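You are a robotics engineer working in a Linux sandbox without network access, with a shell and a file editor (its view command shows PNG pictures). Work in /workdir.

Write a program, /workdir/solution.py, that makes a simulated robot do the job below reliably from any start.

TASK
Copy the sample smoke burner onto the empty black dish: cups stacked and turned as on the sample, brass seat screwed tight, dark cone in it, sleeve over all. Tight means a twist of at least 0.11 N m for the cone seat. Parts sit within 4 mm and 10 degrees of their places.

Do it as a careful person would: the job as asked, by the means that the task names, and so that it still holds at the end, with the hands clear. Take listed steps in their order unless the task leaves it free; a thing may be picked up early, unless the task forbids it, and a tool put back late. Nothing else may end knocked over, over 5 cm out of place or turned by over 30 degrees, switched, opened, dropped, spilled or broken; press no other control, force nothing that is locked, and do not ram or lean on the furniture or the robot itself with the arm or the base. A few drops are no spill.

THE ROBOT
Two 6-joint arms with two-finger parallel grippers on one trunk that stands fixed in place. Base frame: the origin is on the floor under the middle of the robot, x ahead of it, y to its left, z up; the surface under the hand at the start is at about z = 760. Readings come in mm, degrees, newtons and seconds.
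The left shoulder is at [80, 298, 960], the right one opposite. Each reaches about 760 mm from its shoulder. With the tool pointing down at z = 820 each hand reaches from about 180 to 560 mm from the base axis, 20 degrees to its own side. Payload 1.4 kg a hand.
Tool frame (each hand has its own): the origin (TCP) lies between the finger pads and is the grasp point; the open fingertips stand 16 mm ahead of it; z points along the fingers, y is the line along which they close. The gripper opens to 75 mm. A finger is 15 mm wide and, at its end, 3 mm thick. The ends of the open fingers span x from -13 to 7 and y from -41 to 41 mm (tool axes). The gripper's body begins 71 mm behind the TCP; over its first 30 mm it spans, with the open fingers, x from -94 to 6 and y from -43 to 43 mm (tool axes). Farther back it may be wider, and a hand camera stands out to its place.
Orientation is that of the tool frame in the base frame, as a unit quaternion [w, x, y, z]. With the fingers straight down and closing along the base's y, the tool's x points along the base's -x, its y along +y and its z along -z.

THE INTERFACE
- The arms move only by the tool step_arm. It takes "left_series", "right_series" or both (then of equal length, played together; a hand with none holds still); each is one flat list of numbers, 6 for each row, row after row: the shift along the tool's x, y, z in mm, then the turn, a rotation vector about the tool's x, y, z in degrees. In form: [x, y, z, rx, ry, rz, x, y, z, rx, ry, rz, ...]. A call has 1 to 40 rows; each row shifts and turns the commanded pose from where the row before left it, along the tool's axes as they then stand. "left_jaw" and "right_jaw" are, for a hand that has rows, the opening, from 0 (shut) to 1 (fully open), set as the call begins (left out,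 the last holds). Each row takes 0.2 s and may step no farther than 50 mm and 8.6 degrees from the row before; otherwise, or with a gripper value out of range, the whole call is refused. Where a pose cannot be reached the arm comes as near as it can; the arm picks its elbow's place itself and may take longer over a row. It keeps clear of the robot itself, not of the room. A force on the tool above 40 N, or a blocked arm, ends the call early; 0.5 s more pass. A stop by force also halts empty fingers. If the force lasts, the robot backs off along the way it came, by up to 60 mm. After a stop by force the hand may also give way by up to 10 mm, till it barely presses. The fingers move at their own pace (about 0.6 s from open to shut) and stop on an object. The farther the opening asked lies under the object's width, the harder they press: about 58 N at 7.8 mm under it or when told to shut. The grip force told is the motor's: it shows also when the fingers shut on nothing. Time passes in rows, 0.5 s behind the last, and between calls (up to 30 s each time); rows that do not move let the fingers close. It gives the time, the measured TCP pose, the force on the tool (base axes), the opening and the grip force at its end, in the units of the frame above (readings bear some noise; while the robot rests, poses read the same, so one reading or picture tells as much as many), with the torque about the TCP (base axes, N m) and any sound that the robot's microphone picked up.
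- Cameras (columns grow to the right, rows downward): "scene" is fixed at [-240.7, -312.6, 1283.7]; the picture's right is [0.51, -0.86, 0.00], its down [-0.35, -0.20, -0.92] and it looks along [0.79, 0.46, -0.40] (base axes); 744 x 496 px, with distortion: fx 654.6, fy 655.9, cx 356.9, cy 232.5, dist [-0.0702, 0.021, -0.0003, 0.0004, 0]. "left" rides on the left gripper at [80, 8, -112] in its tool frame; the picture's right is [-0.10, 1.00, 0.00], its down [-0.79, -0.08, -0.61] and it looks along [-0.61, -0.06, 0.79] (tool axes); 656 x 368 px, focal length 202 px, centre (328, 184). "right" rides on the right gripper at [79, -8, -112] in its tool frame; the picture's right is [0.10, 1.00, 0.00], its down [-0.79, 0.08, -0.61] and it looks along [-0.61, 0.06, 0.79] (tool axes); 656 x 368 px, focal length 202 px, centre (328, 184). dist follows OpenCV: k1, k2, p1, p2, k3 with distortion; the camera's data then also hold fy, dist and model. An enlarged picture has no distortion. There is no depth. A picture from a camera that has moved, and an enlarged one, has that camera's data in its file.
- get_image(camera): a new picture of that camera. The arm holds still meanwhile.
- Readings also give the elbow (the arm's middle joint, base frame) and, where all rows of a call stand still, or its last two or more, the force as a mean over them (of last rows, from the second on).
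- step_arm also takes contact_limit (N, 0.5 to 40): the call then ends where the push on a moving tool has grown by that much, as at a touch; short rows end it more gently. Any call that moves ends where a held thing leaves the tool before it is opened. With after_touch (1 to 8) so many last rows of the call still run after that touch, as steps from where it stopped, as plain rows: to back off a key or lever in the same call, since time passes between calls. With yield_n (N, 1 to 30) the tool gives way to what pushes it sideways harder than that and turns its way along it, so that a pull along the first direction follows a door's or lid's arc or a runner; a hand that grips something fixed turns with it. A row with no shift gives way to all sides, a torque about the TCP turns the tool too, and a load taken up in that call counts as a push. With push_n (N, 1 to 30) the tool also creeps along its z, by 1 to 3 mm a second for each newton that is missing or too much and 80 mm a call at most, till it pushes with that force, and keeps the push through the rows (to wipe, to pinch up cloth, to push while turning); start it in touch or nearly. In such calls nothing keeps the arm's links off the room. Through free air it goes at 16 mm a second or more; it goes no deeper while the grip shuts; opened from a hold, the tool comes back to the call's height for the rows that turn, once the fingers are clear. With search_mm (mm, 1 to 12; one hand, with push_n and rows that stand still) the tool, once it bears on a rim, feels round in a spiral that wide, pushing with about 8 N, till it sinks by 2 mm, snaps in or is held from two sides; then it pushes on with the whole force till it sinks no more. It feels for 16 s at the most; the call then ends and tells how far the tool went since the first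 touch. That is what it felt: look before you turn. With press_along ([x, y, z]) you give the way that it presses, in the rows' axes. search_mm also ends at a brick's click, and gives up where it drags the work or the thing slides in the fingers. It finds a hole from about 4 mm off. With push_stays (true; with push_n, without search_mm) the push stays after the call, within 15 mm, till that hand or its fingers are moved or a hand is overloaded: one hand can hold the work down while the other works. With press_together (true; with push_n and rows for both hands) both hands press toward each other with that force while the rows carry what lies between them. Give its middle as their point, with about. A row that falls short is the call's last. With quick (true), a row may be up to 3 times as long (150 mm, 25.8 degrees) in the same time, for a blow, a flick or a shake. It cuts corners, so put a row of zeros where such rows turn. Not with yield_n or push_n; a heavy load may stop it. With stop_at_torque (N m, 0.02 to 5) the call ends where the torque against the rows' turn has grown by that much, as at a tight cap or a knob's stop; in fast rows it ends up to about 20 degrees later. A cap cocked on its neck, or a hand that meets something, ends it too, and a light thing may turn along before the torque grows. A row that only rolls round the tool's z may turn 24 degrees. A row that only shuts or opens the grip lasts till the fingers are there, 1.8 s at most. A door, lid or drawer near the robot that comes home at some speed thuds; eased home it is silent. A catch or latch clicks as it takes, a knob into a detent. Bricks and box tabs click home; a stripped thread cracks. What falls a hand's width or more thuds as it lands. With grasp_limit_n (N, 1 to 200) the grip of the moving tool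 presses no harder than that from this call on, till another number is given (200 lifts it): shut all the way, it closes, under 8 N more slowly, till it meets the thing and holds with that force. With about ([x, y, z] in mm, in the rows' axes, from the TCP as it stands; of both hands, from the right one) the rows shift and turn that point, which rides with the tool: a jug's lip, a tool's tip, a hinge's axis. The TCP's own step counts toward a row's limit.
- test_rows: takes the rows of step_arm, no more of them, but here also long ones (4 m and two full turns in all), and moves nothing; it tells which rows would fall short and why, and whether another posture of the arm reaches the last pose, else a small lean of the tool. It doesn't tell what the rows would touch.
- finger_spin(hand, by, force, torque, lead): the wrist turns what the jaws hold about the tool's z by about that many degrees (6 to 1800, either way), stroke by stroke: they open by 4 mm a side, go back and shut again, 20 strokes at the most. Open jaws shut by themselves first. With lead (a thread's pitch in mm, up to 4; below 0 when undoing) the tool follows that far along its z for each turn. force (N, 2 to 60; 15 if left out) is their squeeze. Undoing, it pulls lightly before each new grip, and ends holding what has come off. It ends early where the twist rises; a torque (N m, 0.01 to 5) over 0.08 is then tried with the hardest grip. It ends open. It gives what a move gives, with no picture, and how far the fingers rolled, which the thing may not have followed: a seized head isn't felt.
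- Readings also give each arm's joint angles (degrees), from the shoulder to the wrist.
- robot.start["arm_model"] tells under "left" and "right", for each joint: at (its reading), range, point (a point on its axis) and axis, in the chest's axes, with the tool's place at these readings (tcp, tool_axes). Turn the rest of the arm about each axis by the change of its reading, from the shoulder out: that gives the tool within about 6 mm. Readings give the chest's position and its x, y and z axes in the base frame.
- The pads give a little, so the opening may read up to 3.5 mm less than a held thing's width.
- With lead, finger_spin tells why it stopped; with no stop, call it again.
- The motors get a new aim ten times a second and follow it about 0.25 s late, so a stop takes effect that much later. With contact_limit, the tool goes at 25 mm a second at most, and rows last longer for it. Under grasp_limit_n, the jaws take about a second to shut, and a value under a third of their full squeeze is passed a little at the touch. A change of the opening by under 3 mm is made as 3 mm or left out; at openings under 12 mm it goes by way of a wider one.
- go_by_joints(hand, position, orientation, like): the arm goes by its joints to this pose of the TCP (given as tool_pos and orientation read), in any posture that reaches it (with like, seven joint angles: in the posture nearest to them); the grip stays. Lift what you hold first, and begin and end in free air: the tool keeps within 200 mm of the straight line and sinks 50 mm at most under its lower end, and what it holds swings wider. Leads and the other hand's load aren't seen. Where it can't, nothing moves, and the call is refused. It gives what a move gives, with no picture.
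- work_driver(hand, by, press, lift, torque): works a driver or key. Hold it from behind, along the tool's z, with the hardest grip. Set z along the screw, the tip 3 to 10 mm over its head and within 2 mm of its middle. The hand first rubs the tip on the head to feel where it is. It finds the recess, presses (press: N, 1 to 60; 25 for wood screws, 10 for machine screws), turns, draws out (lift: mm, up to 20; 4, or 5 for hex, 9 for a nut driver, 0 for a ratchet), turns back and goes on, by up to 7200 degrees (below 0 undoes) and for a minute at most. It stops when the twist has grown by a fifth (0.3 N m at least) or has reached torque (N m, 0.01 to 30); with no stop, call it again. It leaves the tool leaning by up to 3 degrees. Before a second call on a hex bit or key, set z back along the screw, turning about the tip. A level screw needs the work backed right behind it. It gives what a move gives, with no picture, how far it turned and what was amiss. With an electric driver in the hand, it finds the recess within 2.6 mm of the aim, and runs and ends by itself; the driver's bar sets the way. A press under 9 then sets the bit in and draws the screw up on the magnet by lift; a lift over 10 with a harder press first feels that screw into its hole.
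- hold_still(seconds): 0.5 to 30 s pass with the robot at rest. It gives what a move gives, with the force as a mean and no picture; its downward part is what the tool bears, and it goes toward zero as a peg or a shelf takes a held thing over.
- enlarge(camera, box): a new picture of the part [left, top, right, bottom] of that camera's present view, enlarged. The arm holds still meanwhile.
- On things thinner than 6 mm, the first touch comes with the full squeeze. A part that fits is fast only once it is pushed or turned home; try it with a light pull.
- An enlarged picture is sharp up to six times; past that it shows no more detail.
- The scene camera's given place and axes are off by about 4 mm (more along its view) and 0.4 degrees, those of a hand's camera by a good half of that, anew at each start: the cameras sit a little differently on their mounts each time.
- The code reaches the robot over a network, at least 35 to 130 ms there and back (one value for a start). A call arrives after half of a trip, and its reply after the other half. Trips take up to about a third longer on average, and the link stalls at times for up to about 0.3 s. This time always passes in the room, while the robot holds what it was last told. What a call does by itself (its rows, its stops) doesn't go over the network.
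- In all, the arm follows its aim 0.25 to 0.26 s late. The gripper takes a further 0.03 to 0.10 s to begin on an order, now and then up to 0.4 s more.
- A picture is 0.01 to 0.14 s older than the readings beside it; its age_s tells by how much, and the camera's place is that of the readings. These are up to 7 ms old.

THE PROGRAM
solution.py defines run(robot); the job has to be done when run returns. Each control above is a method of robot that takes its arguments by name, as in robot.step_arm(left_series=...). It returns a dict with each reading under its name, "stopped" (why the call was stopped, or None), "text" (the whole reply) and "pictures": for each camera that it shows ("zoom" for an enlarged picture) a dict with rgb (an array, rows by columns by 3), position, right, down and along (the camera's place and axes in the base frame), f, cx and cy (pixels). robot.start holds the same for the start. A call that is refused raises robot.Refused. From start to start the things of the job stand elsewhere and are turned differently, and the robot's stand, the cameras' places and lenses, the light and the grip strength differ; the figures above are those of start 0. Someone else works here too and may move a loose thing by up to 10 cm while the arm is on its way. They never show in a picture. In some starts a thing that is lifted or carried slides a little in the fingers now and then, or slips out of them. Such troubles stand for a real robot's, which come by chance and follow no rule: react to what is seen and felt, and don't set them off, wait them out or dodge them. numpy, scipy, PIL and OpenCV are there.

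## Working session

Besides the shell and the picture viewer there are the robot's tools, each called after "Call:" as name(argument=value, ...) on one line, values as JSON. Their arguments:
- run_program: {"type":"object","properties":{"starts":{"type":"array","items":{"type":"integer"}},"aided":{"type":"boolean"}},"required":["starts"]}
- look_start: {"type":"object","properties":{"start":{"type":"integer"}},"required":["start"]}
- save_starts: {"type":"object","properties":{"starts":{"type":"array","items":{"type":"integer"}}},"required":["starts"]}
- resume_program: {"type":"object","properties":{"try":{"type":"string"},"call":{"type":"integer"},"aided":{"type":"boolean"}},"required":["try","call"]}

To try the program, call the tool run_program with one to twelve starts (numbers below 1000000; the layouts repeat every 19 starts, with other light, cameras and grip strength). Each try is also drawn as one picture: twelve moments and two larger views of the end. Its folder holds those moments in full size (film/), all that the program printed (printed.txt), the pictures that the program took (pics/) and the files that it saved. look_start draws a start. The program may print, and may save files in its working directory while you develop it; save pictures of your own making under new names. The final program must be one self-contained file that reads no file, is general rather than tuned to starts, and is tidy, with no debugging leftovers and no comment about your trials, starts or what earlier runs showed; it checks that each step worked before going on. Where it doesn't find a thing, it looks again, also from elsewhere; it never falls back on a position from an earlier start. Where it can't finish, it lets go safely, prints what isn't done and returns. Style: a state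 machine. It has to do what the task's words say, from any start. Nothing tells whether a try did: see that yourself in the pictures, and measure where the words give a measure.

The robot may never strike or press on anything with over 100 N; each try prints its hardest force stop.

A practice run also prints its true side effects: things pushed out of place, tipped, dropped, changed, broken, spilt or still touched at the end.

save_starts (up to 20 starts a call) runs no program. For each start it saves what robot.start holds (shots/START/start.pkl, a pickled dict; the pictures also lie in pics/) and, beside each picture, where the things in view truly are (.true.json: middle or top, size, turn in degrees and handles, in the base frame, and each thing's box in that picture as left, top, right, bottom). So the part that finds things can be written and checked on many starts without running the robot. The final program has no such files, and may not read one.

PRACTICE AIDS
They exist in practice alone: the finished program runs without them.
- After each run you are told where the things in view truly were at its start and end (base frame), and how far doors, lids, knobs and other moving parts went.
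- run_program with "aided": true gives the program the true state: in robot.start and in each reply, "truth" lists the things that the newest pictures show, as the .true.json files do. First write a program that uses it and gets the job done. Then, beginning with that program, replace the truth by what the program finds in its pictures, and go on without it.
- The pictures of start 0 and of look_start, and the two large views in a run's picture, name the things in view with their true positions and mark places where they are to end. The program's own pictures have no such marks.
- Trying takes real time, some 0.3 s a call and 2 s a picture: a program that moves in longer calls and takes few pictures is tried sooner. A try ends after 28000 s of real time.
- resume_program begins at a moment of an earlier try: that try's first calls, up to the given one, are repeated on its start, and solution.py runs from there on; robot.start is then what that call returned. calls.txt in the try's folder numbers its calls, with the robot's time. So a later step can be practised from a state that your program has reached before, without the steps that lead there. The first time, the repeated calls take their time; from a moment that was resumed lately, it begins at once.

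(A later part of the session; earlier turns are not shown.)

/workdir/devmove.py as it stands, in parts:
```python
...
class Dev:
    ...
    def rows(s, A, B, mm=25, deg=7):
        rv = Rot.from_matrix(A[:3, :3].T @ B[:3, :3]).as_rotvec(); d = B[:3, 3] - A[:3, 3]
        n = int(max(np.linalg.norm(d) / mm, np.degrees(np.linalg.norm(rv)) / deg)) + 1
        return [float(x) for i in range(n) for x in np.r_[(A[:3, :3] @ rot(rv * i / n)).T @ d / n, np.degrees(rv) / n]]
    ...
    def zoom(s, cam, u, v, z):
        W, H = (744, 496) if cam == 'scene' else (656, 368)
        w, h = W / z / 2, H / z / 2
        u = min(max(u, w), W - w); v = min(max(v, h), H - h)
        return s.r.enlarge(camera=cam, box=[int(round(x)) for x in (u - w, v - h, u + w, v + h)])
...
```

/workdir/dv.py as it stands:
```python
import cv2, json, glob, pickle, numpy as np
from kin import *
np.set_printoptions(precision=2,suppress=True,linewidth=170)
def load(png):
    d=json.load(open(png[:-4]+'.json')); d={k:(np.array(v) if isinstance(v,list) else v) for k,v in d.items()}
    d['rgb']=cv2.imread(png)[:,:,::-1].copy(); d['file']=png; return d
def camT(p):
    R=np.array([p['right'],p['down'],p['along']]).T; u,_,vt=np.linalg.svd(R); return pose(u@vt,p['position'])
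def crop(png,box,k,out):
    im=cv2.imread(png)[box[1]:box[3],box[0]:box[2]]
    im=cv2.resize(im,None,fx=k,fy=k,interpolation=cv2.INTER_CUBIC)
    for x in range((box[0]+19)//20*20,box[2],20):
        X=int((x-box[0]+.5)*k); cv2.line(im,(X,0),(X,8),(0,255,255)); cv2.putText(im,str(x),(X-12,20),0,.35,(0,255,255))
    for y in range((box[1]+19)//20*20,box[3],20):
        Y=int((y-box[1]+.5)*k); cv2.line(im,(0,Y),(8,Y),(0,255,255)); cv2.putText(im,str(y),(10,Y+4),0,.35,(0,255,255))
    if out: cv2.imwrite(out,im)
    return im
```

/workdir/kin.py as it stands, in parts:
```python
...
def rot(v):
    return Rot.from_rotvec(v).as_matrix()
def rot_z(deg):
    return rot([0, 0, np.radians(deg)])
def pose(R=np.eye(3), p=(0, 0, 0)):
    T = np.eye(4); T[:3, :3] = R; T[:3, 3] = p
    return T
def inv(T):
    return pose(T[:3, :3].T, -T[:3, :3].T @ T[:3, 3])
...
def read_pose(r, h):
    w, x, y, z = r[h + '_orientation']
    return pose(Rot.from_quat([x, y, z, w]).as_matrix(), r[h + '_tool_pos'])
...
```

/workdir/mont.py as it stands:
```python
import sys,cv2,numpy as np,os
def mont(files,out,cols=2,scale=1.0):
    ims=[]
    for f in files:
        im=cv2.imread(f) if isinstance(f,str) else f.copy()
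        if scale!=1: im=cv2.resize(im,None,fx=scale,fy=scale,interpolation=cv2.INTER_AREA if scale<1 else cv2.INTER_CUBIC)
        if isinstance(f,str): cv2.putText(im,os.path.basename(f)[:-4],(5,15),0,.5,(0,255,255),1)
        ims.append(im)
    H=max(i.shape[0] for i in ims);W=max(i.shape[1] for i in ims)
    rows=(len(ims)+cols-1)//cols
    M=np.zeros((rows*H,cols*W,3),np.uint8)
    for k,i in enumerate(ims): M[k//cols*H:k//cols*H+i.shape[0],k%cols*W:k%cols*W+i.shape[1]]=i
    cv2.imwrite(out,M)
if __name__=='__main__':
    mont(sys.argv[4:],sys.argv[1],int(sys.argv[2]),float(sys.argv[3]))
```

Call:
run_program(starts=[0,9,13], aided=true)

```text
start 0: the program ran to its end; ended at 84 s after 85 calls; force stops 0; side effects: none; picture: runs/005_start0/film.png
truly, at the start (base frame, mm): burner dish middle [485.0, 90.0, 809.0], turned -92.0 degrees; large leaf cup middle [371.0, 37.0, 772.0], turned -99.0 degrees; medium leaf cup middle [354.0, 214.0, 772.0], turned 179.0 degrees; small leaf cup middle [359.0, 115.0, 772.0], turned -174.0 degrees; backflow cone middle [357.0, 298.0, 776.0], turned -98.0 degrees; wind sleeve middle [510.0, -60.0, 830.0], turned 90.0 degrees; cone seat middle [369.0, -39.0, 769.0], turned -44.0 degrees; sample burner middle [482.0, 266.0, 846.0], turned -103.0 degrees; incense cone middle [628.0, -156.0, 783.0], turned -150.0 degrees; incense cone middle [630.0, -137.0, 783.0], turned -110.0 degrees; incense cone middle [648.0, -158.0, 783.0], turned 50.0 degrees; incense cone middle [632.0, -118.0, 783.0], turned -70.0 degrees; incense cone middle [682.0, -383.0, 782.0], turned 30.0 degrees; incense cone middle [649.0, -139.0, 783.0], turned 90.0 degrees; tub lid middle [660.0, -130.0, 817.0], turned 85.0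 degrees; incense cone middle [667.0, -160.0, 783.0], turned -110.0 degrees
truly, at the end (base frame, mm): burner dish middle [485.0, 90.0, 809.0], turned -92.0 degrees; large leaf cup middle [371.0, 37.0, 772.0], turned -99.0 degrees; medium leaf cup middle [354.0, 214.0, 772.0], turned 179.0 degrees; small leaf cup middle [359.0, 115.0, 772.0], turned -174.0 degrees; backflow cone middle [357.0, 298.0, 776.0], turned -98.0 degrees; wind sleeve middle [510.0, -60.0, 830.0], turned 90.0 degrees; cone seat middle [369.0, -39.0, 769.0], turned -44.0 degrees; tub lid middle [660.0, -130.0, 817.0], turned 85.0 degrees; incense cone middle [632.0, -118.0, 783.0], turned -70.0 degrees; incense cone middle [634.0, -98.0, 783.0], turned -30.0 degrees; incense cone middle [630.0, -137.0, 783.0], turned -110.0 degrees; incense cone middle [628.0, -156.0, 783.0], turned -150.0 degrees; incense cone middle [651.0, -119.0, 783.0], turned 130.0 degrees; incense cone middle [653.0, -100.0, 783.0], turned 170.0 degrees; incense cone middle [649.0, -139.0, 783.0], turned 90.0 degrees; packed tub middle [660.0, -130.0, 789.0], turned 85.0 degrees
truly, parts that move: ink pad lid turns from 0 (shut) to 170 (open) degrees: -0 at the start, -0 to -0 on the way, -0 at the end

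start 9: the program ran to its end; ended at 87 s after 85 calls; force stops 0; side effects: none; picture: runs/005_start9/film.png
truly, at the start (base frame, mm): burner dish middle [381.0, 112.0, 809.0], turned -92.0 degrees; large leaf cup middle [252.0, 54.0, 772.0], turned 8.0 degrees; medium leaf cup middle [271.0, 296.0, 772.0], turned -118.0 degrees; small leaf cup middle [271.0, 206.0, 772.0], turned 65.0 degrees; backflow cone middle [203.0, 187.0, 776.0], turned -42.0 degrees; wind sleeve middle [379.0, -117.0, 830.0], turned -2.0 degrees; cone seat middle [287.0, -7.0, 769.0], turned -15.0 degrees; incense cone middle [528.0, -156.0, 783.0], turned -150.0 degrees; incense cone middle [582.0, -383.0, 782.0], turned 30.0 degrees; incense cone middle [548.0, -158.0, 783.0], turned 50.0 degrees; incense cone middle [530.0, -137.0, 783.0], turned -110.0 degrees; incense cone middle [584.0, -403.0, 778.0], turned -112.0 degrees; incense cone middle [600.0, -384.0, 782.0], turned -28.0 degrees; tub lid middle [560.0, -130.0, 817.0], turned 85.0 degrees; incense cone middle [567.0, -160.0, 783.0], turned -110.0 degrees; incense cone middle [549.0, -139.0, 783.0], turned 90.0 degrees
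truly, at the end (base frame, mm): burner dish middle [381.0, 112.0, 809.0], turned -92.0 degrees; large leaf cup middle [252.0, 54.0, 772.0], turned 8.0 degrees; medium leaf cup middle [271.0, 296.0, 772.0], turned -118.0 degrees; small leaf cup middle [271.0, 206.0, 772.0], turned 65.0 degrees; backflow cone middle [203.0, 187.0, 776.0], turned -42.0 degrees; wind sleeve middle [379.0, -117.0, 830.0], turned -2.0 degrees; cone seat middle [287.0, -7.0, 769.0], turned -15.0 degrees; incense cone middle [534.0, -98.0, 783.0], turned -30.0 degrees; tub lid middle [560.0, -130.0, 817.0], turned 85.0 degrees; incense cone middle [532.0, -118.0, 783.0], turned -70.0 degrees; reject bowl middle [555.0, 50.0, 794.0], turned 90.0 degrees; incense cone middle [530.0, -137.0, 783.0], turned -110.0 degrees; broken cone middle [549.0, 59.0, 781.0], turned 140.0 degrees; incense cone middle [553.0, -100.0, 783.0], turned 170.0 degrees; broken cone middle [559.0, 40.0, 779.0], turned 90.0 degrees; incense cone middle [551.0, -119.0, 783.0], turned 130.0 degrees
truly, parts that move: ink pad lid turns from 0 (shut) to 170 (open) degrees: -0 at the start, -0 to -0 on the way, -0 at the end

start 13: the program ran to its end; ended at 83 s after 85 calls; force stops 0; side effects: none; picture: runs/005_start13/film.png
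truly, at the start (base frame, mm): burner dish middle [450.0, 48.0, 809.0], turned -90.0 degrees; large leaf cup middle [305.0, -5.0, 772.0], turned -168.0 degrees; medium leaf cup middle [315.0, 190.0, 772.0], turned -144.0 degrees; small leaf cup middle [413.0, -269.0, 772.0], turned -92.0 degrees; backflow cone middle [307.0, 77.0, 776.0], turned 31.0 degrees; wind sleeve middle [454.0, -113.0, 830.0], turned 93.0 degrees; cone seat middle [308.0, -134.0, 769.0], turned -9.0 degrees; sample burner middle [475.0, 201.0, 846.0], turned -88.0 degrees; broken cone middle [599.0, 9.0, 781.0], turned 140.0 degrees; incense cone middle [632.0, -432.0, 782.0], turned 30.0 degrees; reject bowl middle [605.0, 0.0, 794.0], turned 90.0 degrees; incense cone middle [635.0, -453.0, 778.0], turned -112.0 degrees; incense cone middle [639.0, -473.0, 776.0], turned 80.0 degrees; incense cone middle [639.0, -494.0, 778.0], turned -111.0 degrees; incense cone middle [650.0, -434.0, 782.0], turned -28.0 degrees; incense cone middle [579.0, -206.0, 783.0], turned -150.0 degrees
truly, at the end (base frame, mm): burner dish middle [450.0, 48.0, 809.0], turned -90.0 degrees; large leaf cup middle [305.0, -5.0, 772.0], turned -168.0 degrees; medium leaf cup middle [315.0, 190.0, 772.0], turned -144.0 degrees; small leaf cup middle [413.0, -269.0, 772.0], turned -92.0 degrees; backflow cone middle [307.0, 77.0, 776.0], turned 31.0 degrees; wind sleeve middle [454.0, -113.0, 830.0], turned 93.0 degrees; cone seat middle [308.0, -134.0, 769.0], turned -9.0 degrees; sample burner middle [475.0, 201.0, 846.0], turned -88.0 degrees; reject bowl middle [605.0, 0.0, 794.0], turned 90.0 degrees; broken cone middle [599.0, 9.0, 781.0], turned 140.0 degrees; broken cone middle [609.0, -10.0, 779.0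], turned 90.0 degrees; incense cone middle [584.0, -148.0, 783.0], turned -30.0 degrees; incense cone middle [582.0, -168.0, 783.0], turned -70.0 degrees; tub lid middle [610.0, -180.0, 817.0], turned 85.0 degrees; incense cone middle [603.0, -150.0, 783.0], turned 170.0 degrees; incense cone middle [580.0, -187.0, 783.0], turned -110.0 degrees
truly, parts that move: ink pad lid turns from 0 (shut) to 170 (open) degrees: -0 at the start, -0 to -0 on the way, -0 at the end
```

```bash
cd /workdir; P=runs/005_start13/pics; F=($P/*zoom.png); python3 mont.py v/a.png 2 1 ${F[0]} ${F[1]} ${F[3]} ${F[4]} ${F[5]} ${F[6]}; python3 -c "
import pickle
L=pickle.load(open('runs/005_start0/log.pkl','rb'))
for n,k,r in L[1:3]+L[14:17]: print(n,[t for t in r.get('truth',[]) if 'incense' not in t['name']][:3], list(r['pictures']))
"
```

```text
enlarge [{'name': 'burner dish', 'centre': [485.0, 90.0, 809.0], 'size': [134.0, 134.0, 99.0], 'yaw': -92.0, 'tilt': 0, 'foot_top_z': [760.0, 859.0]}, {'name': 'large leaf cup', 'centre': [371.0, 37.0, 772.0], 'size': [62.0, 44.0, 24.0], 'yaw': -99.0, 'tilt': 0, 'foot_top_z': [760.0, 784.0]}, {'name': 'medium leaf cup', 'centre': [354.0, 214.0, 772.0], 'size': [56.0, 38.0, 24.0], 'yaw': 179.0, 'tilt': 0, 'foot_top_z': [760.0, 784.0]}] ['zoom']
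enlarge [{'name': 'burner dish', 'centre': [485.0, 90.0, 809.0], 'size': [134.0, 134.0, 99.0], 'yaw': -92.0, 'tilt': 0, 'foot_top_z': [760.0, 859.0]}, {'name': 'large leaf cup', 'centre': [371.0, 37.0, 772.0], 'size': [62.0, 44.0, 24.0], 'yaw': -99.0, 'tilt': 0, 'foot_top_z': [760.0, 784.0]}, {'name': 'medium leaf cup', 'centre': [354.0, 214.0, 772.0], 'size': [56.0, 38.0, 24.0], 'yaw': 179.0, 'tilt': 0, 'foot_top_z': [760.0, 784.0]}] ['zoom']
step_arm [{'name': 'burner dish', 'centre': [485.0, 90.0, 809.0], 'size': [134.0, 134.0, 99.0], 'yaw': -92.0, 'tilt': 0, 'foot_top_z': [760.0, 859.0]}, {'name': 'large leaf cup', 'centre': [371.0, 37.0, 772.0], 'size': [62.0, 44.0, 24.0], 'yaw': -99.0, 'tilt': 0, 'foot_top_z': [760.0, 784.0]}, {'name': 'medium leaf cup', 'centre': [354.0, 214.0, 772.0], 'size': [56.0, 38.0, 24.0], 'yaw': 179.0, 'tilt': 0, 'foot_top_z': [760.0, 784.0]}] []
get_image [{'name': 'burner dish', 'centre': [485.0, 90.0, 809.0], 'size': [134.0, 134.0, 99.0], 'yaw': -92.0, 'tilt': 0, 'foot_top_z': [760.0, 859.0]}, {'name': 'large leaf cup', 'centre': [371.0, 37.0, 772.0], 'size': [62.0, 44.0, 24.0], 'yaw': -99.0, 'tilt': 0, 'foot_top_z': [760.0, 784.0]}, {'name': 'medium leaf cup', 'centre': [354.0, 214.0, 772.0], 'size': [56.0, 38.0, 24.0], 'yaw': 179.0, 'tilt': 0, 'foot_top_z': [760.0, 784.0]}] ['left']
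enlarge [{'name': 'burner dish', 'centre': [485.0, 90.0, 809.0], 'size': [134.0, 134.0, 99.0], 'yaw': -92.0, 'tilt': 0, 'foot_top_z': [760.0, 859.0]}, {'name': 'large leaf cup', 'centre': [371.0, 37.0, 772.0], 'size': [62.0, 44.0, 24.0], 'yaw': -99.0, 'tilt': 0, 'foot_top_z': [760.0, 784.0]}, {'name': 'medium leaf cup', 'centre': [354.0, 214.0, 772.0], 'size': [56.0, 38.0, 24.0], 'yaw': 179.0, 'tilt': 0, 'foot_top_z': [760.0, 784.0]}] ['zoom']
```

View /workdir/v/a.png

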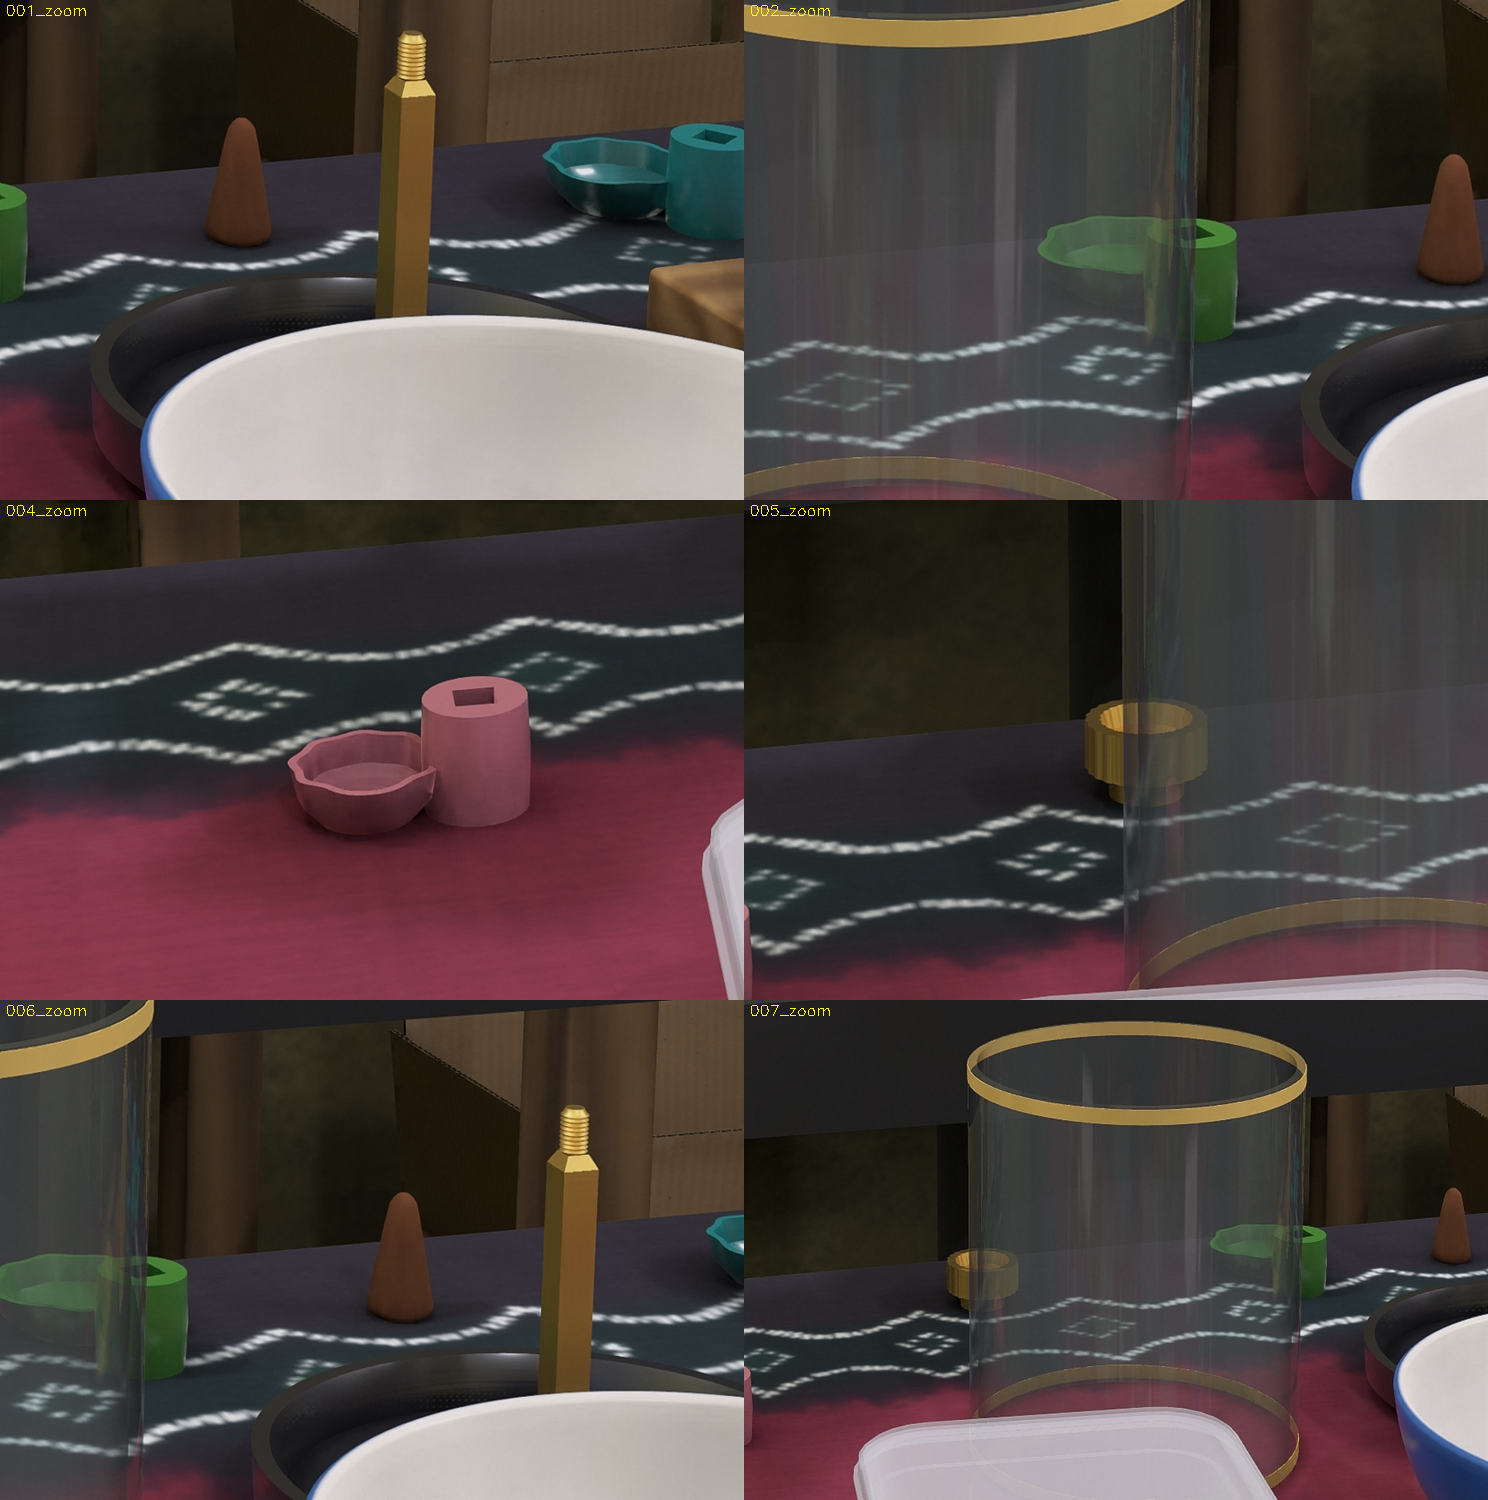

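```bash
cd /workdir; cat > fitdev.py <<'E'
from dv import *
from scipy.optimize import least_squares
from scipy.ndimage import map_coordinates
def ring(r,z,n,c=(0,0),wave=None):
    a=np.linspace(0,2*np.pi,n,endpoint=False)
    def pt(a):
        rr=r*(1+wave[0]*np.cos(7*a+wave[1])) if wave else r
        zz=z+(wave[2]*np.cos(7*a+wave[1]) if wave else 0*a)
        return np.c_[c[0]+rr*np.cos(a),c[1]+rr*np.sin(a),zz]
    return np.stack([pt(a),pt(a+.01)],1)
def line(A,B,n):
    t=((np.arange(n)+.5)/n)[:,None]; A=np.array(A,float);B=np.array(B,float)
    return np.stack([A+t*(B-A),A+(t+.01)*(B-A)],1)
def flanks(eye,r0,z0,r1,z1,n):
    d=np.hypot(*eye[:2]); az=np.arctan2(eye[1],eye[0]); k=(r1-r0)/(z1-z0)
    h=np.arccos(np.clip((r0+k*(eye[2]-z0))/d,-1,1))
    return np.concatenate([line([r0*np.cos(a),r0*np.sin(a),z0],[r1*np.cos(a),r1*np.sin(a),z1],n) for a in (az-h,az+h)])
def square(a,z,n):
    c=[(a,a),(-a,a),(-a,-a),(a,-a)]
    return np.concatenate([line([*(np.array(c[i])*.9+np.array(c[i-1])*.1),z],[*(np.array(c[i])*.1+np.array(c[i-1])*.9),z],n) for i in range(4)])
def behind(S,eye,r,z0,z1):
    P=S[:,0]; d=eye-P
    a=(d[:,:2]**2).sum(1); b=(P[:,:2]*d[:,:2]).sum(1); c=(P[:,:2]**2).sum(1)-r*r
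    disc=b*b-a*c; s=np.sqrt(np.maximum(disc,0))
    t0=np.maximum((-b-s)/a,1e-3); t1=(-b+s)/a
    za=P[:,2]+t0*d[:,2]; zb=P[:,2]+t1*d[:,2]
    return (disc>0)&(t1>t0)&(np.maximum(za,zb)>z0)&(np.minimum(za,zb)<z1)
def front(S,eye,m=.15):
    P=S[:,0,:2]; d=eye[:2]-P
    return (P*d).sum(1)>m*np.linalg.norm(P,axis=1)*np.linalg.norm(d,axis=1)
def cat(*parts):
    S=np.concatenate([p[0] if isinstance(p,tuple) else p for p in parts])
    V=np.concatenate([p[1]*np.ones(len(p[0]),bool) if isinstance(p,tuple) else np.ones(len(p),bool) for p in parts])
    return S,V
def dish(eye,d):
    parts=[]
    for S in (ring(d['ro'],d['hr'],60),ring(d['ri'],d['hr'],60),ring(d['rb'],d['hb'],16)):
        parts.append((S,~behind(S,eye,6.5,0,99)))
    a=d['a']
    for sx,sy in ((1,1),(-1,1),(-1,-1),(1,-1)):
        parts.append((line([sx*a,sy*a,22],[sx*a,sy*a,d['zs']-2],14),(sx*eye[0]>a)|(sy*eye[1]>a)))
    S=square(a,d['zs'],3); P=S[:,0]; ax=np.abs(P[:,:2]).argmax(1); i=np.arange(len(P))
    parts.append((S,np.sign(P[i,ax])*eye[ax]>a+.2*np.hypot(*eye[:2])))
    parts.append(flanks(eye,d['rs'],90.5,d['rs'],97,4))
    S=ring(d['rt'],d['zt'],12); parts.append((S,~front(S,eye,-.3)))
    return cat(*parts)
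def cup(eye,d):
    S=ring(d['rl'],d['hl'],56,(d['dl'],0),(d['wa'],d['ph'],d['wz']))
    F=flanks(eye,d['rm'],13,d['rh'],23,5)
    B=ring(d['rh'],0,24)
    return cat(ring(d['rh'],d['h'],36),square(d['a'],d['h'],6),F,(S,~behind(S,eye,13,0,25)),(B,front(B,eye,.3)&(B[:,0,0]<0)&(eye[0]<0)))
def seat(eye,d):
    B=ring(d['ro'],d['hn'],36); N=ring(d['rn'],0,24)
    return cat(ring(d['ro'],d['h'],41),ring(d['ri'],d['h'],31),flanks(eye,d['ro']+.2,7,d['ro']+.2,18,5),(B,front(B,eye)),(N,front(N,eye)&~behind(N,eye,14.5,6,19)))
def cone(eye,d):
    B=ring(d['rb'],d['zb'],24); Tp=ring(d['rt'],d['zt'],12)
    return cat(flanks(eye,d['r0'],4,d['r1'],27,12),(B,front(B,eye)),(Tp,~front(Tp,eye,-.3)))
def sleeve(eye,d):
    B=ring(d['r'],0,90); B2=ring(d['r'],d['hb'],90)
    return cat(ring(d['r'],d['h'],90),ring(d['r'],d['h']-d['band'],90),(B,front(B,eye)),(B2,front(B2,eye)))
def px(p,P): return np.stack([p['cx']+p['f']*P[...,0]/P[...,2],p['cy']+p['f']*P[...,1]/P[...,2]],-1)-.5
def prj(p,T,S):
    U=px(p,S@T[:3,:3].T+T[:3,3]); t=U[:,1]-U[:,0]; t/=np.linalg.norm(t,axis=1)[:,None]+1e-12
    return U[:,0],np.c_[-t[:,1],t[:,0]]
def grads(p):
    if 'J' not in p:
        im=cv2.GaussianBlur(np.sqrt(p['rgb'].astype(np.float32)+8)*16,(0,0),.9)
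        gx=cv2.Sobel(im,cv2.CV_32F,1,0,scale=1/8); gy=cv2.Sobel(im,cv2.CV_32F,0,1,scale=1/8)
        p['J']=np.dstack([(gx*gx).sum(2),(gx*gy).sum(2),(gy*gy).sum(2)])
    return p['J']
def strength(p,U,n):
    Jm=cv2.remap(grads(p),U[...,0].astype(np.float32),U[...,1].astype(np.float32),cv2.INTER_LINEAR)
    a,b=n[:,:1],n[:,1:]
    al=Jm[...,0]*a*a+2*Jm[...,1]*a*b+Jm[...,2]*b*b
    return np.sqrt(np.maximum(al-(Jm[...,0]+Jm[...,2]-al),0))
def shift_search(p,T,S,rng,step=1.5):
    U,n=prj(p,T,S); best=np.zeros(2)
    g=np.arange(-rng,rng+.01,step); D=np.stack(np.meshgrid(g,g),-1).reshape(-1,2)
    sc=np.concatenate([(lambda s:(s/(s+6)).mean(0))(strength(p,U[:,None]+D[i:i+3000],n)) for i in range(0,len(D),3000)])
    d=D[sc.argmax()]; c=T[:3,3]; u=px(p,c)+d+.5
    v=np.r_[(u[0]-p['cx'])/p['f'],(u[1]-p['cy'])/p['f'],1]; w=np.cross(c/np.linalg.norm(c),v/np.linalg.norm(v))
    return pose(rot(w))@T,sc.max()
def edges(p,T,S,rng):
    U,n=prj(p,T,S); k=np.arange(-rng,rng+.01,.5)
    s=strength(p,U[:,None]+k[None,:,None]*n[:,None],n)
    pk=np.zeros_like(s,bool); pk[:,1:-1]=(s[:,1:-1]>=s[:,:-2])&(s[:,1:-1]>s[:,2:])
    sc=pk*s/(s+6)*np.exp(-(k/rng)**2); i=sc.argmax(1).clip(2,len(k)-3); r=np.arange(len(i))
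    a,b,c=s[r,i-2],s[r,i],s[r,i+2]
    off=k[i]+np.clip((a-c)/(2*(a-2*b+c)-1e-6),-.6,.6)
    return U+off[:,None]*n,n,np.where((sc.max(1)>0)&(b>1.5),b/(b+4),0)
def upd(T,x): return T@pose(rot(np.radians(x[:3])),x[3:6])
def fit(ps,Ts,model,d,free=(),sig=(1,1,5,10,10,10),rngs=(6,4,3,2.5,2,2),sigs=None):
    d=dict(d); T0=list(Ts); X=np.zeros((len(ps),6)); d0=np.array([d[k] for k in free])
    sigs=np.array(sigs or [sig]*len(ps),float)
    for rng in rngs:
        obs=[]
        for p,T,x in zip(ps,T0,X):
            T=upd(T,x); eye=inv(T)[:3,3]; S,V=model(eye,d); Q,n,w=edges(p,T,S,rng); obs.append((eye,Q,n,w*V))
        def res(y):
            dd=dict(d,**dict(zip(free,y[X.size:]))); out=[]
            for p,T,x,(eye,Q,n,w),sg in zip(ps,T0,y[:X.size].reshape(-1,6),obs,sigs):
                U,_=prj(p,upd(T,x),model(eye,dd)[0]); e=((U-Q)*n).sum(1); c=rng/4
                out+=[w*np.sign(e)*c*np.sqrt(np.log1p((e/c)**2))/.6,x/sg]
            return np.concatenate(out+[(y[X.size:]-d0)/3])
        y=least_squares(res,np.r_[X.ravel(),[d[k] for k in free]],max_nfev=6).x
        X=y[:X.size].reshape(-1,6); d.update(zip(free,y[X.size:]))
    return [upd(T,x) for T,x in zip(T0,X)],d
def draw(p,T,model,d,k=1,pad=15,size=None):
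    S,V=model(inv(T)[:3,3],d); U,_=prj(p,T,S[V])
    lo=np.maximum(U.min(0)-pad,0).astype(int); hi=(U.max(0)+pad).astype(int)
    im=p['rgb'][lo[1]:hi[1],lo[0]:hi[0],::-1]
    if size: k=size/max(im.shape[:2])
    im=cv2.resize(im,None,fx=k,fy=k,interpolation=cv2.INTER_CUBIC)
    for u in (U-lo+.5)*k-.5: cv2.circle(im,tuple(int(x*16) for x in u),20,(0,0,255),-1,cv2.LINE_AA,4)
    return im
DISH=dict(ro=67,ri=62,hr=18,rb=11,hb=14,a=4,zs=85,rs=3,rt=2,zt=99)
CUP={n:dict(rh=11,rm=11.4,h=24,a=4.5,rl=r,dl=r+9,hl=12,wa=.04,ph=0,wz=0) for n,r in (('large',21),('medium',18),('small',15))}
SEAT=dict(ro=14.2,ri=10.5,h=19,hn=6,rn=8.5); CONE=dict(r0=8.2,r1=3.6,rb=8,zb=.7,rt=2.2,zt=31); SLEEVE=dict(r=58,h=140,band=5,hb=5)
def truepose(t):
    T=pose(rot_z(t['yaw']),[*t['centre'][:2],t['foot_top_z'][0]])
    if 'cup' in t['name']: T=T@pose(p=[-(t['size'][0]/2-11.4),0,0])
    return T
def truth(s):
    T={}
    for c in ('scene','left','right'):
        for t in json.load(open(f'shots/{s}/pics/000_{c}.true.json'))['things']: T[t['name']]=t
    return T
E
cat > t1.py <<'E'
from fitdev import *
from mont import mont
ims=[]
def go(name,idx,model,d,free,starts=(0,9,13),extra=[]):
    ps=[];Ts=[]
    for s,f in [(s,sorted(glob.glob(f'runs/005_start{s}/pics/*zoom.png'))[idx]) for s in starts]+extra:
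        p=load(f); T=inv(camT(p))@truepose(truth(s)[name])
        S,V=model(inv(T)[:3,3],d); T,sc=shift_search(p,T,S[V],60); ps.append(p);Ts.append(T)
    Ts,d=fit(ps,Ts,model,d,free,sig=(.4,.4,1,3,3,3),rngs=(10,8,6,4,3,2.5,2.5))
    print(name,{k:round(float(v),2) for k,v in d.items()})
    ims.extend(draw(p,T,model,d,size=370) for p,T in list(zip(ps,Ts))[:2])
go('burner dish',0,dish,DISH,['ro','ri','hr','rb','hb','a','zs','rs','rt'],starts=(0,9))
go('large leaf cup',1,cup,CUP['large'],['rh','rm','h','a','rl','dl','hl','wa','ph','wz'],starts=(0,9),extra=[(0,'runs/003_start0/pics/019_zoom.png')])
go('medium leaf cup',2,cup,CUP['medium'],['rh','rm','h','a','rl','dl','hl','wa','ph','wz'],extra=[(0,'runs/003_start0/pics/009_zoom.png')])
go('small leaf cup',3,cup,CUP['small'],['rh','rm','h','a','rl','dl','hl','wa','ph','wz'],starts=(0,13),extra=[(0,'runs/003_start0/pics/012_zoom.png')])
go('cone seat',4,seat,SEAT,['ro','ri','h','hn','rn'],starts=(0,13))
go('backflow cone',5,cone,CONE,['r0','r1','rb','zt'])
go('wind sleeve',6,sleeve,SLEEVE,['r','h','band','hb'])
mont(ims,'v/a.png',4)
E
time python3 t1.py
```

```text
burner dish {'ro': 67.23, 'ri': 63.15, 'hr': 17.05, 'rb': 12.06, 'hb': 15.07, 'a': 4.04, 'zs': 83.26, 'rs': 3.0, 'rt': -0.09, 'zt': 99.0}
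large leaf cup {'rh': 11.03, 'rm': 11.47, 'h': 24.19, 'a': 4.3, 'rl': 20.53, 'dl': 29.52, 'hl': 12.04, 'wa': 0.03, 'ph': -0.4, 'wz': 0.13}
medium leaf cup {'rh': 11.07, 'rm': 11.54, 'h': 24.07, 'a': 4.3, 'rl': 18.08, 'dl': 26.53, 'hl': 11.95, 'wa': 0.03, 'ph': 1.41, 'wz': -0.03}
small leaf cup {'rh': 11.11, 'rm': 11.5, 'h': 24.35, 'a': 4.29, 'rl': 15.15, 'dl': 23.75, 'hl': 12.18, 'wa': 0.03, 'ph': 0.86, 'wz': 0.09}
cone seat {'ro': 14.62, 'ri': 11.19, 'h': 19.14, 'hn': 7.07, 'rn': 9.03}
backflow cone {'r0': 8.2, 'r1': 4.02, 'rb': 7.77, 'zb': 0.7, 'rt': 2.2, 'zt': 31.36}
wind sleeve {'r': 58.45, 'h': 139.62, 'band': 5.35, 'hb': 5.04}
real	0m9.867s
user	0m12.960s
sys	0m0.212s
```

View /workdir/v/a.png

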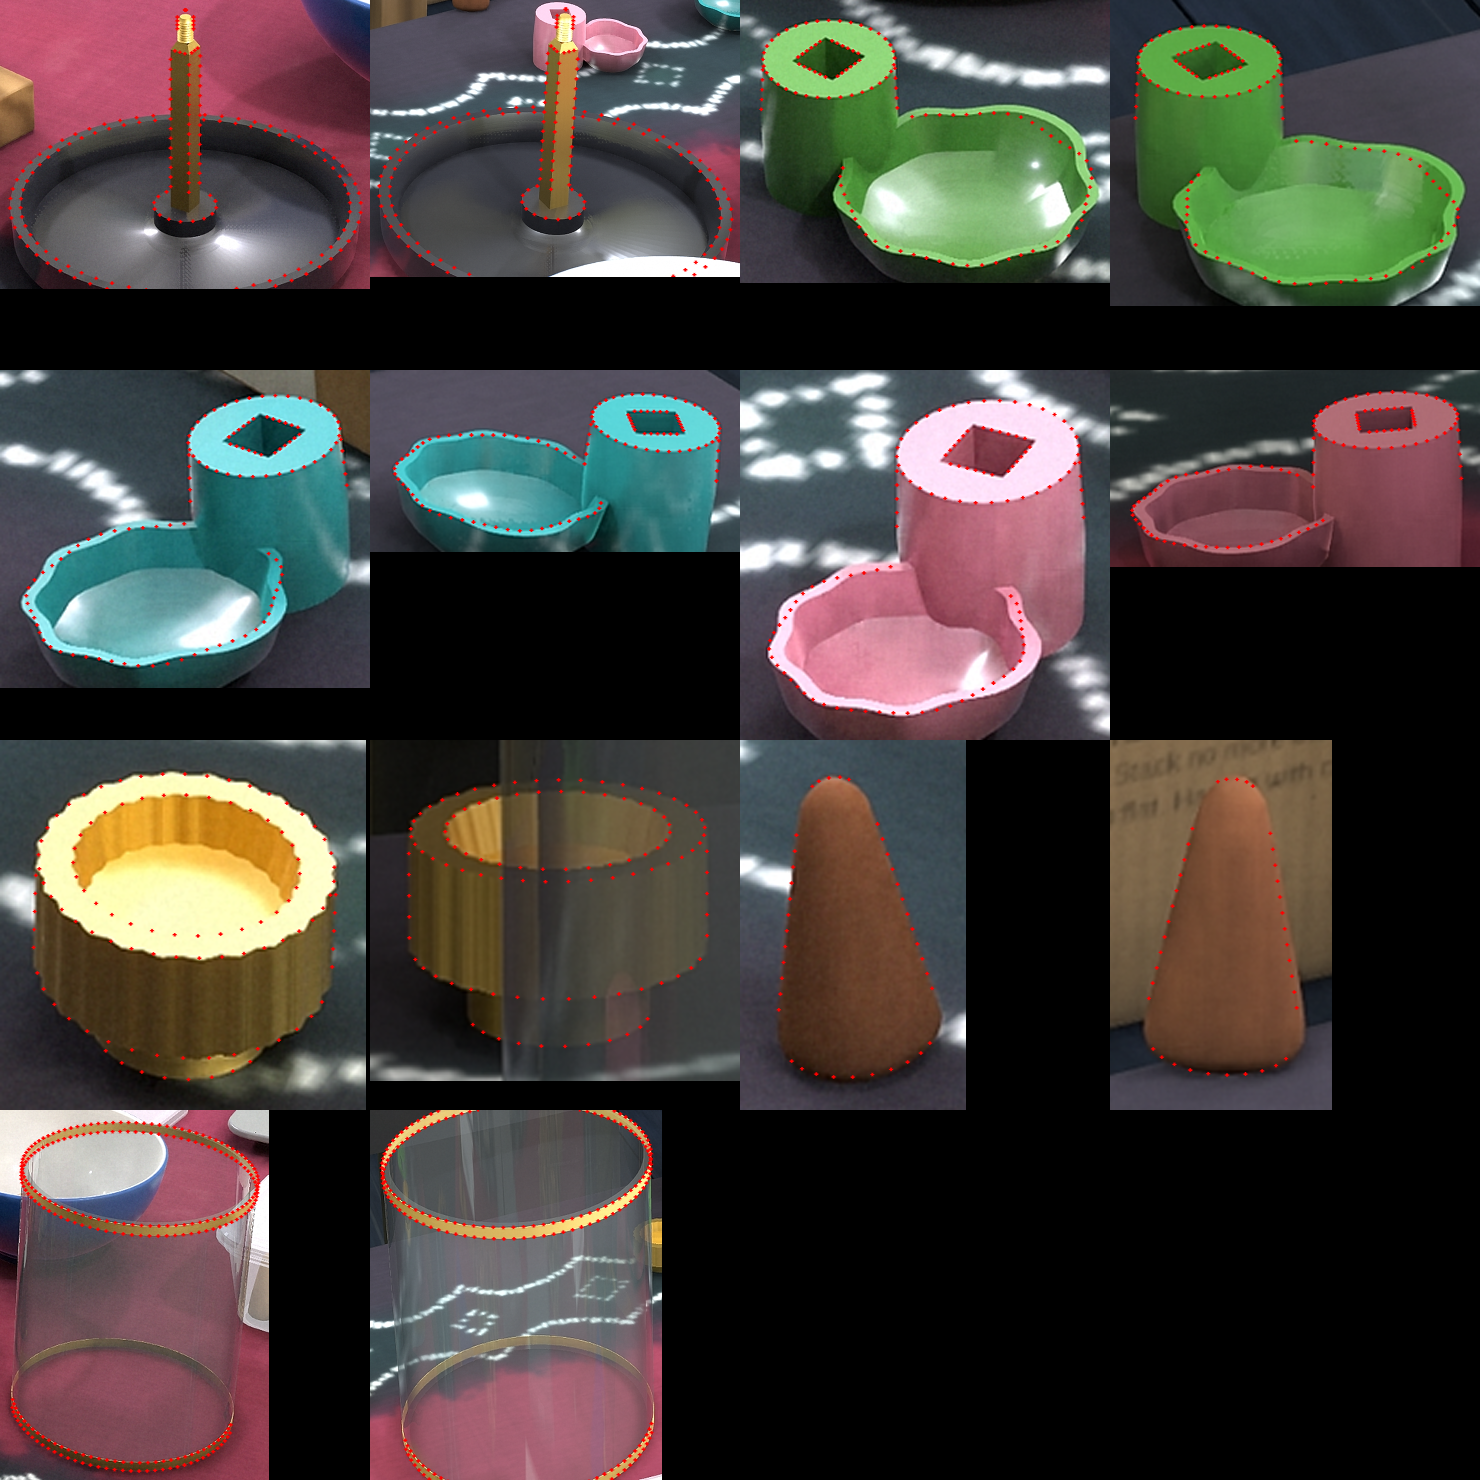

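```bash
cd /workdir
cat > t2.py <<'E'
from fitdev import *
from mont import mont
DISH.update(ri=63,hr=17,rb=12,hb=15,zs=83,rt=1.8)
ims=[]
for n,f in (('large','019'),('medium','009'),('small','012')):
    p=load(f'runs/003_start0/pics/{f}_zoom.png'); T=inv(camT(p))@truepose(truth(0)[n+' leaf cup']); d=dict(CUP[n],a=4.3)
    S,V=cup(inv(T)[:3,3],d); T,sc=shift_search(p,T,S[V],60)
    (T,),_=fit([p],[T],cup,d,sig=(3,3,3,10,10,10))
    g=np.arange(-30,30,.125); X,Y=np.meshgrid(g+d['dl'],-g); P=np.dstack([X,Y,X*0+12])
    U=px(p,P@T[:3,:3].T+T[:3,3]).astype(np.float32); im=cv2.remap(p['rgb'][:,:,::-1].copy(),U[...,0],U[...,1],cv2.INTER_CUBIC)
    for ro in (0,-1.7):
      for a in np.linspace(0,2*np.pi,70):
        r=(d['rl']+.3+ro)*(1+.045*np.cos(7*a)); cv2.circle(im,(int(240+8*r*np.cos(a)),int(240-8*r*np.sin(a))),1,(0,0,255),-1)
    ims.append(im)
mont(ims,'v/a.png',3)
E
python3 t2.py
cat > t3.py <<'E'
from fitdev import *
from mont import mont
DISH.update(ri=63,hr=17,rb=12,hb=15,zs=83,rt=1.8)
out={}; ims=[]
for s in (0,9,13):
    L=pickle.load(open(f'runs/005_start{s}/log.pkl','rb')); F=sorted(glob.glob(f'runs/005_start{s}/pics/*zoom.png')); tr=truth(s)
    k=0; rows=[]
    for n,kw,r in L:
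        if n=='step_arm': last=r
        if n!='enlarge': continue
        f=F[k]; k+=1; h=kw['camera']
        if h=='scene': continue
        p=load(f); W=truepose(tr['burner dish']); T=inv(camT(p))@W
        S,V=dish(inv(T)[:3,3],DISH); T,sc=shift_search(p,T,S[V],70,2)
        (T,),_=fit([p],[T],dish,DISH,sig=(4,4,4,15,15,15),rngs=(10,8,6,4,3,2.5,2,2))
        S,V=dish(inv(T)[:3,3],DISH); Q,nn,w=edges(p,T,S[V],2); e=((prj(p,T,S[V])[0]-Q)*nn).sum(1); good=((abs(e)<.7)&(w>.4)).mean()
        C=W@inv(T); Tt=read_pose(last,h); true=C@inv(camT(p))@Tt
        rv=np.degrees(Rot.from_matrix(true[:3,:3]@Tt[:3,:3].T).as_rotvec())
        q=np.array(last[h+'_joint angles'])[J]
        print(s,h[0],q.round(0),'dp',(true[:3,3]-Tt[:3,3]).round(1),'rot',rv.round(1),'%.2f'%good)
        rows.append((h,q,Tt,true,good,f,T))
        if s==0: ims.append(draw(p,T,dish,DISH,size=240))
    out[s]=(L[0][2],rows)
pickle.dump(out,open('cal.pkl','wb')); mont(ims,'v/b.png',6)
E
python3 t3.py | awk 'NR%2==1'
```

```text
0 l [28. 10. 93. 54. 95. 12.] dp [ 0.8  3.4 -5.9] rot [ 0.8  0.8 -0.3] 0.92
0 l [ 11.   0. 101.  63.  73. -45.] dp [ 0.7  3.6 -5.2] rot [ 1.1  1.2 -1. ] 0.89
0 l [27. 25. 71. 80. 90.  3.] dp [ 1.6  3.2 -3.3] rot [ 1.4  0.8 -0.6] 0.92
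0 l [ 31.  -4. 111.  60.  98.  33.] dp [ 4.7 10.2 -6.5] rot [ 0.9  0.3 -1.6] 0.76
0 l [ 30.  11.  94.  69.  87. -29.] dp [-3.6 -2.6 -4.4] rot [1.5 0.5 1.9] 0.57
0 l [ 37.  25.  75.  61. 105.  36.] dp [-0.2  4.7 -6.1] rot [ 1.1  0.5 -1.6] 0.90
0 r [ 50.  20.  78.  60.  76. -31.] dp [-0.5  7.3 -1.9] rot [-0.  -3.1  1.5] 0.83
0 r [ 53.  12.  96.  44.  85. -10.] dp [-0.6  7.5 -1.3] rot [-0.  -3.   1.1] 0.89
0 r [52. 17. 83. 62. 90. -1.] dp [ 0.5  6.5 -2.5] rot [-0.1 -2.8  2. ] 0.76
0 r [47. 24. 74. 62. 93.  8.] dp [-1.2  9.7 -2.4] rot [-0.2 -2.7  0.5] 0.91
0 r [47. 18. 82. 74. 91.  9.] dp [-5.6 16.7 -3.8] rot [ 0.  -2.6 -0.2] 0.85
0 r [ 50.  34.  60.  73.  74. -52.] dp [-7.  33.8  3.6] rot [  0.1  -3.4 -11.2] 0.32
9 l [  2. -11. 111.  55.  96.  14.] dp [ 3.7  2.3 -3.5] rot [ 1.  -0.9  0.4] 0.65
9 l [ 32. -15. 114.  69.  78. -43.] dp [ 1.3  0.1 -4.8] rot [ 1.2 -1.7 -0.6] 0.85
9 l [ -2. -22. 123.  67.  70. -58.] dp [ 8.1  4.6 -5. ] rot [ 1.4 -0.8 -2. ] 0.75
9 l [  2. -20. 122.  70.  73. -65.] dp [ 7.4  4.7 -5.2] rot [ 1.5 -1.1 -2. ] 0.73
9 l [  1.  -0. 109.  50.  92.   4.] dp [ 3.3 -0.2 -3.7] rot [ 1.2 -0.8  0.3] 0.70
9 l [-10. -24. 123.  69.  68. -60.] dp [ 7.   4.4 -4.8] rot [ 1.4 -0.4 -1.5] 0.74
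9 r [40. 36. 59. 83. 94. 62.] dp [-1.9 -0.4 -6.3] rot [ 0.1 -0.   5.8] 0.96
9 r [ 35.  19.  80.  70. 102.  46.] dp [-29.4   7.4  -3.8] rot [-0.9  1.9 -5.3] 0.22
9 r [ 49.  14.  85.  75.  83. -50.] dp [ 3.8  5.5 -6.1] rot [ 0.3 -1.1  6.8] 0.75
9 r [ 65.  25.  77.  56.  84. -15.] dp [ 7.7 -9.4  5.3] rot [0.1 0.7 8. ] 0.29
9 r [ 70.  28.  69.  72.  86. -18.] dp [  1.   4. -11.] rot [-0.3 -1.2  5.9] 0.82
9 r [ 58.  37.  57.  70. 109.  47.] dp [-2.3  0.7 -9.3] rot [-2.2 -0.2  4.5] 0.93
13 l [ 47.  32.  58.  81.  80. -49.] dp [29.1 49.5 44.3] rot [-10.2   6.8  -0.3] 0.08
13 l [ 30.   1. 104.  51.  96.  15.] dp [-3.3 -3.4  3.6] rot [-2.7 -3.7 -0.7] 0.88
13 l [10. 24. 75. 72. 93. 20.] dp [ 0.6 -5.3  1.7] rot [-0.9 -4.3  0.7] 0.80
13 l [ 28.  31.  67.  70.  81. -38.] dp [-5.  -3.8  2.6] rot [-2.  -3.3 -0.2] 0.76
13 l [ 56.   8.  94.  65. 108.  54.] dp [-12.1  -3.3   0.8] rot [-3.8 -2.5 -1.3] 0.65
13 l [ 50.  18.  82.  66.  83. -28.] dp [-10.2  -4.3   1.1] rot [-3.  -2.5  0.8] 0.68
13 r [ 44. -22. 120.  56. 104.  27.] dp [  4.5 -10.   -3.2] rot [0.9 2.2 0.7] 0.63
13 r [ 46.   3. 101.  58.  90.  -2.] dp [ 0.3 -6.4 -5.1] rot [ 0.6  2.3 -1.2] 0.79
13 r [ 30.  22.  76.  66.  80. -31.] dp [ 3.3 -2.8 -3.3] rot [1.2 2.3 0.6] 0.76
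13 r [ 44.  11.  98.  44. 102.  22.] dp [ 1.  -7.2 -6.7] rot [ 1.   2.3 -0.2] 0.89
13 r [63. 41. 48. 82. 93. 18.] dp [  1.1 -11.7  -3.5] rot [-0.7  3.  -0.6] 0.70
13 r [31.  9. 90. 74. 96. 41.] dp [ 2.9 -5.  -2.8] rot [ 1.3  1.7 -1. ] 0.87
```

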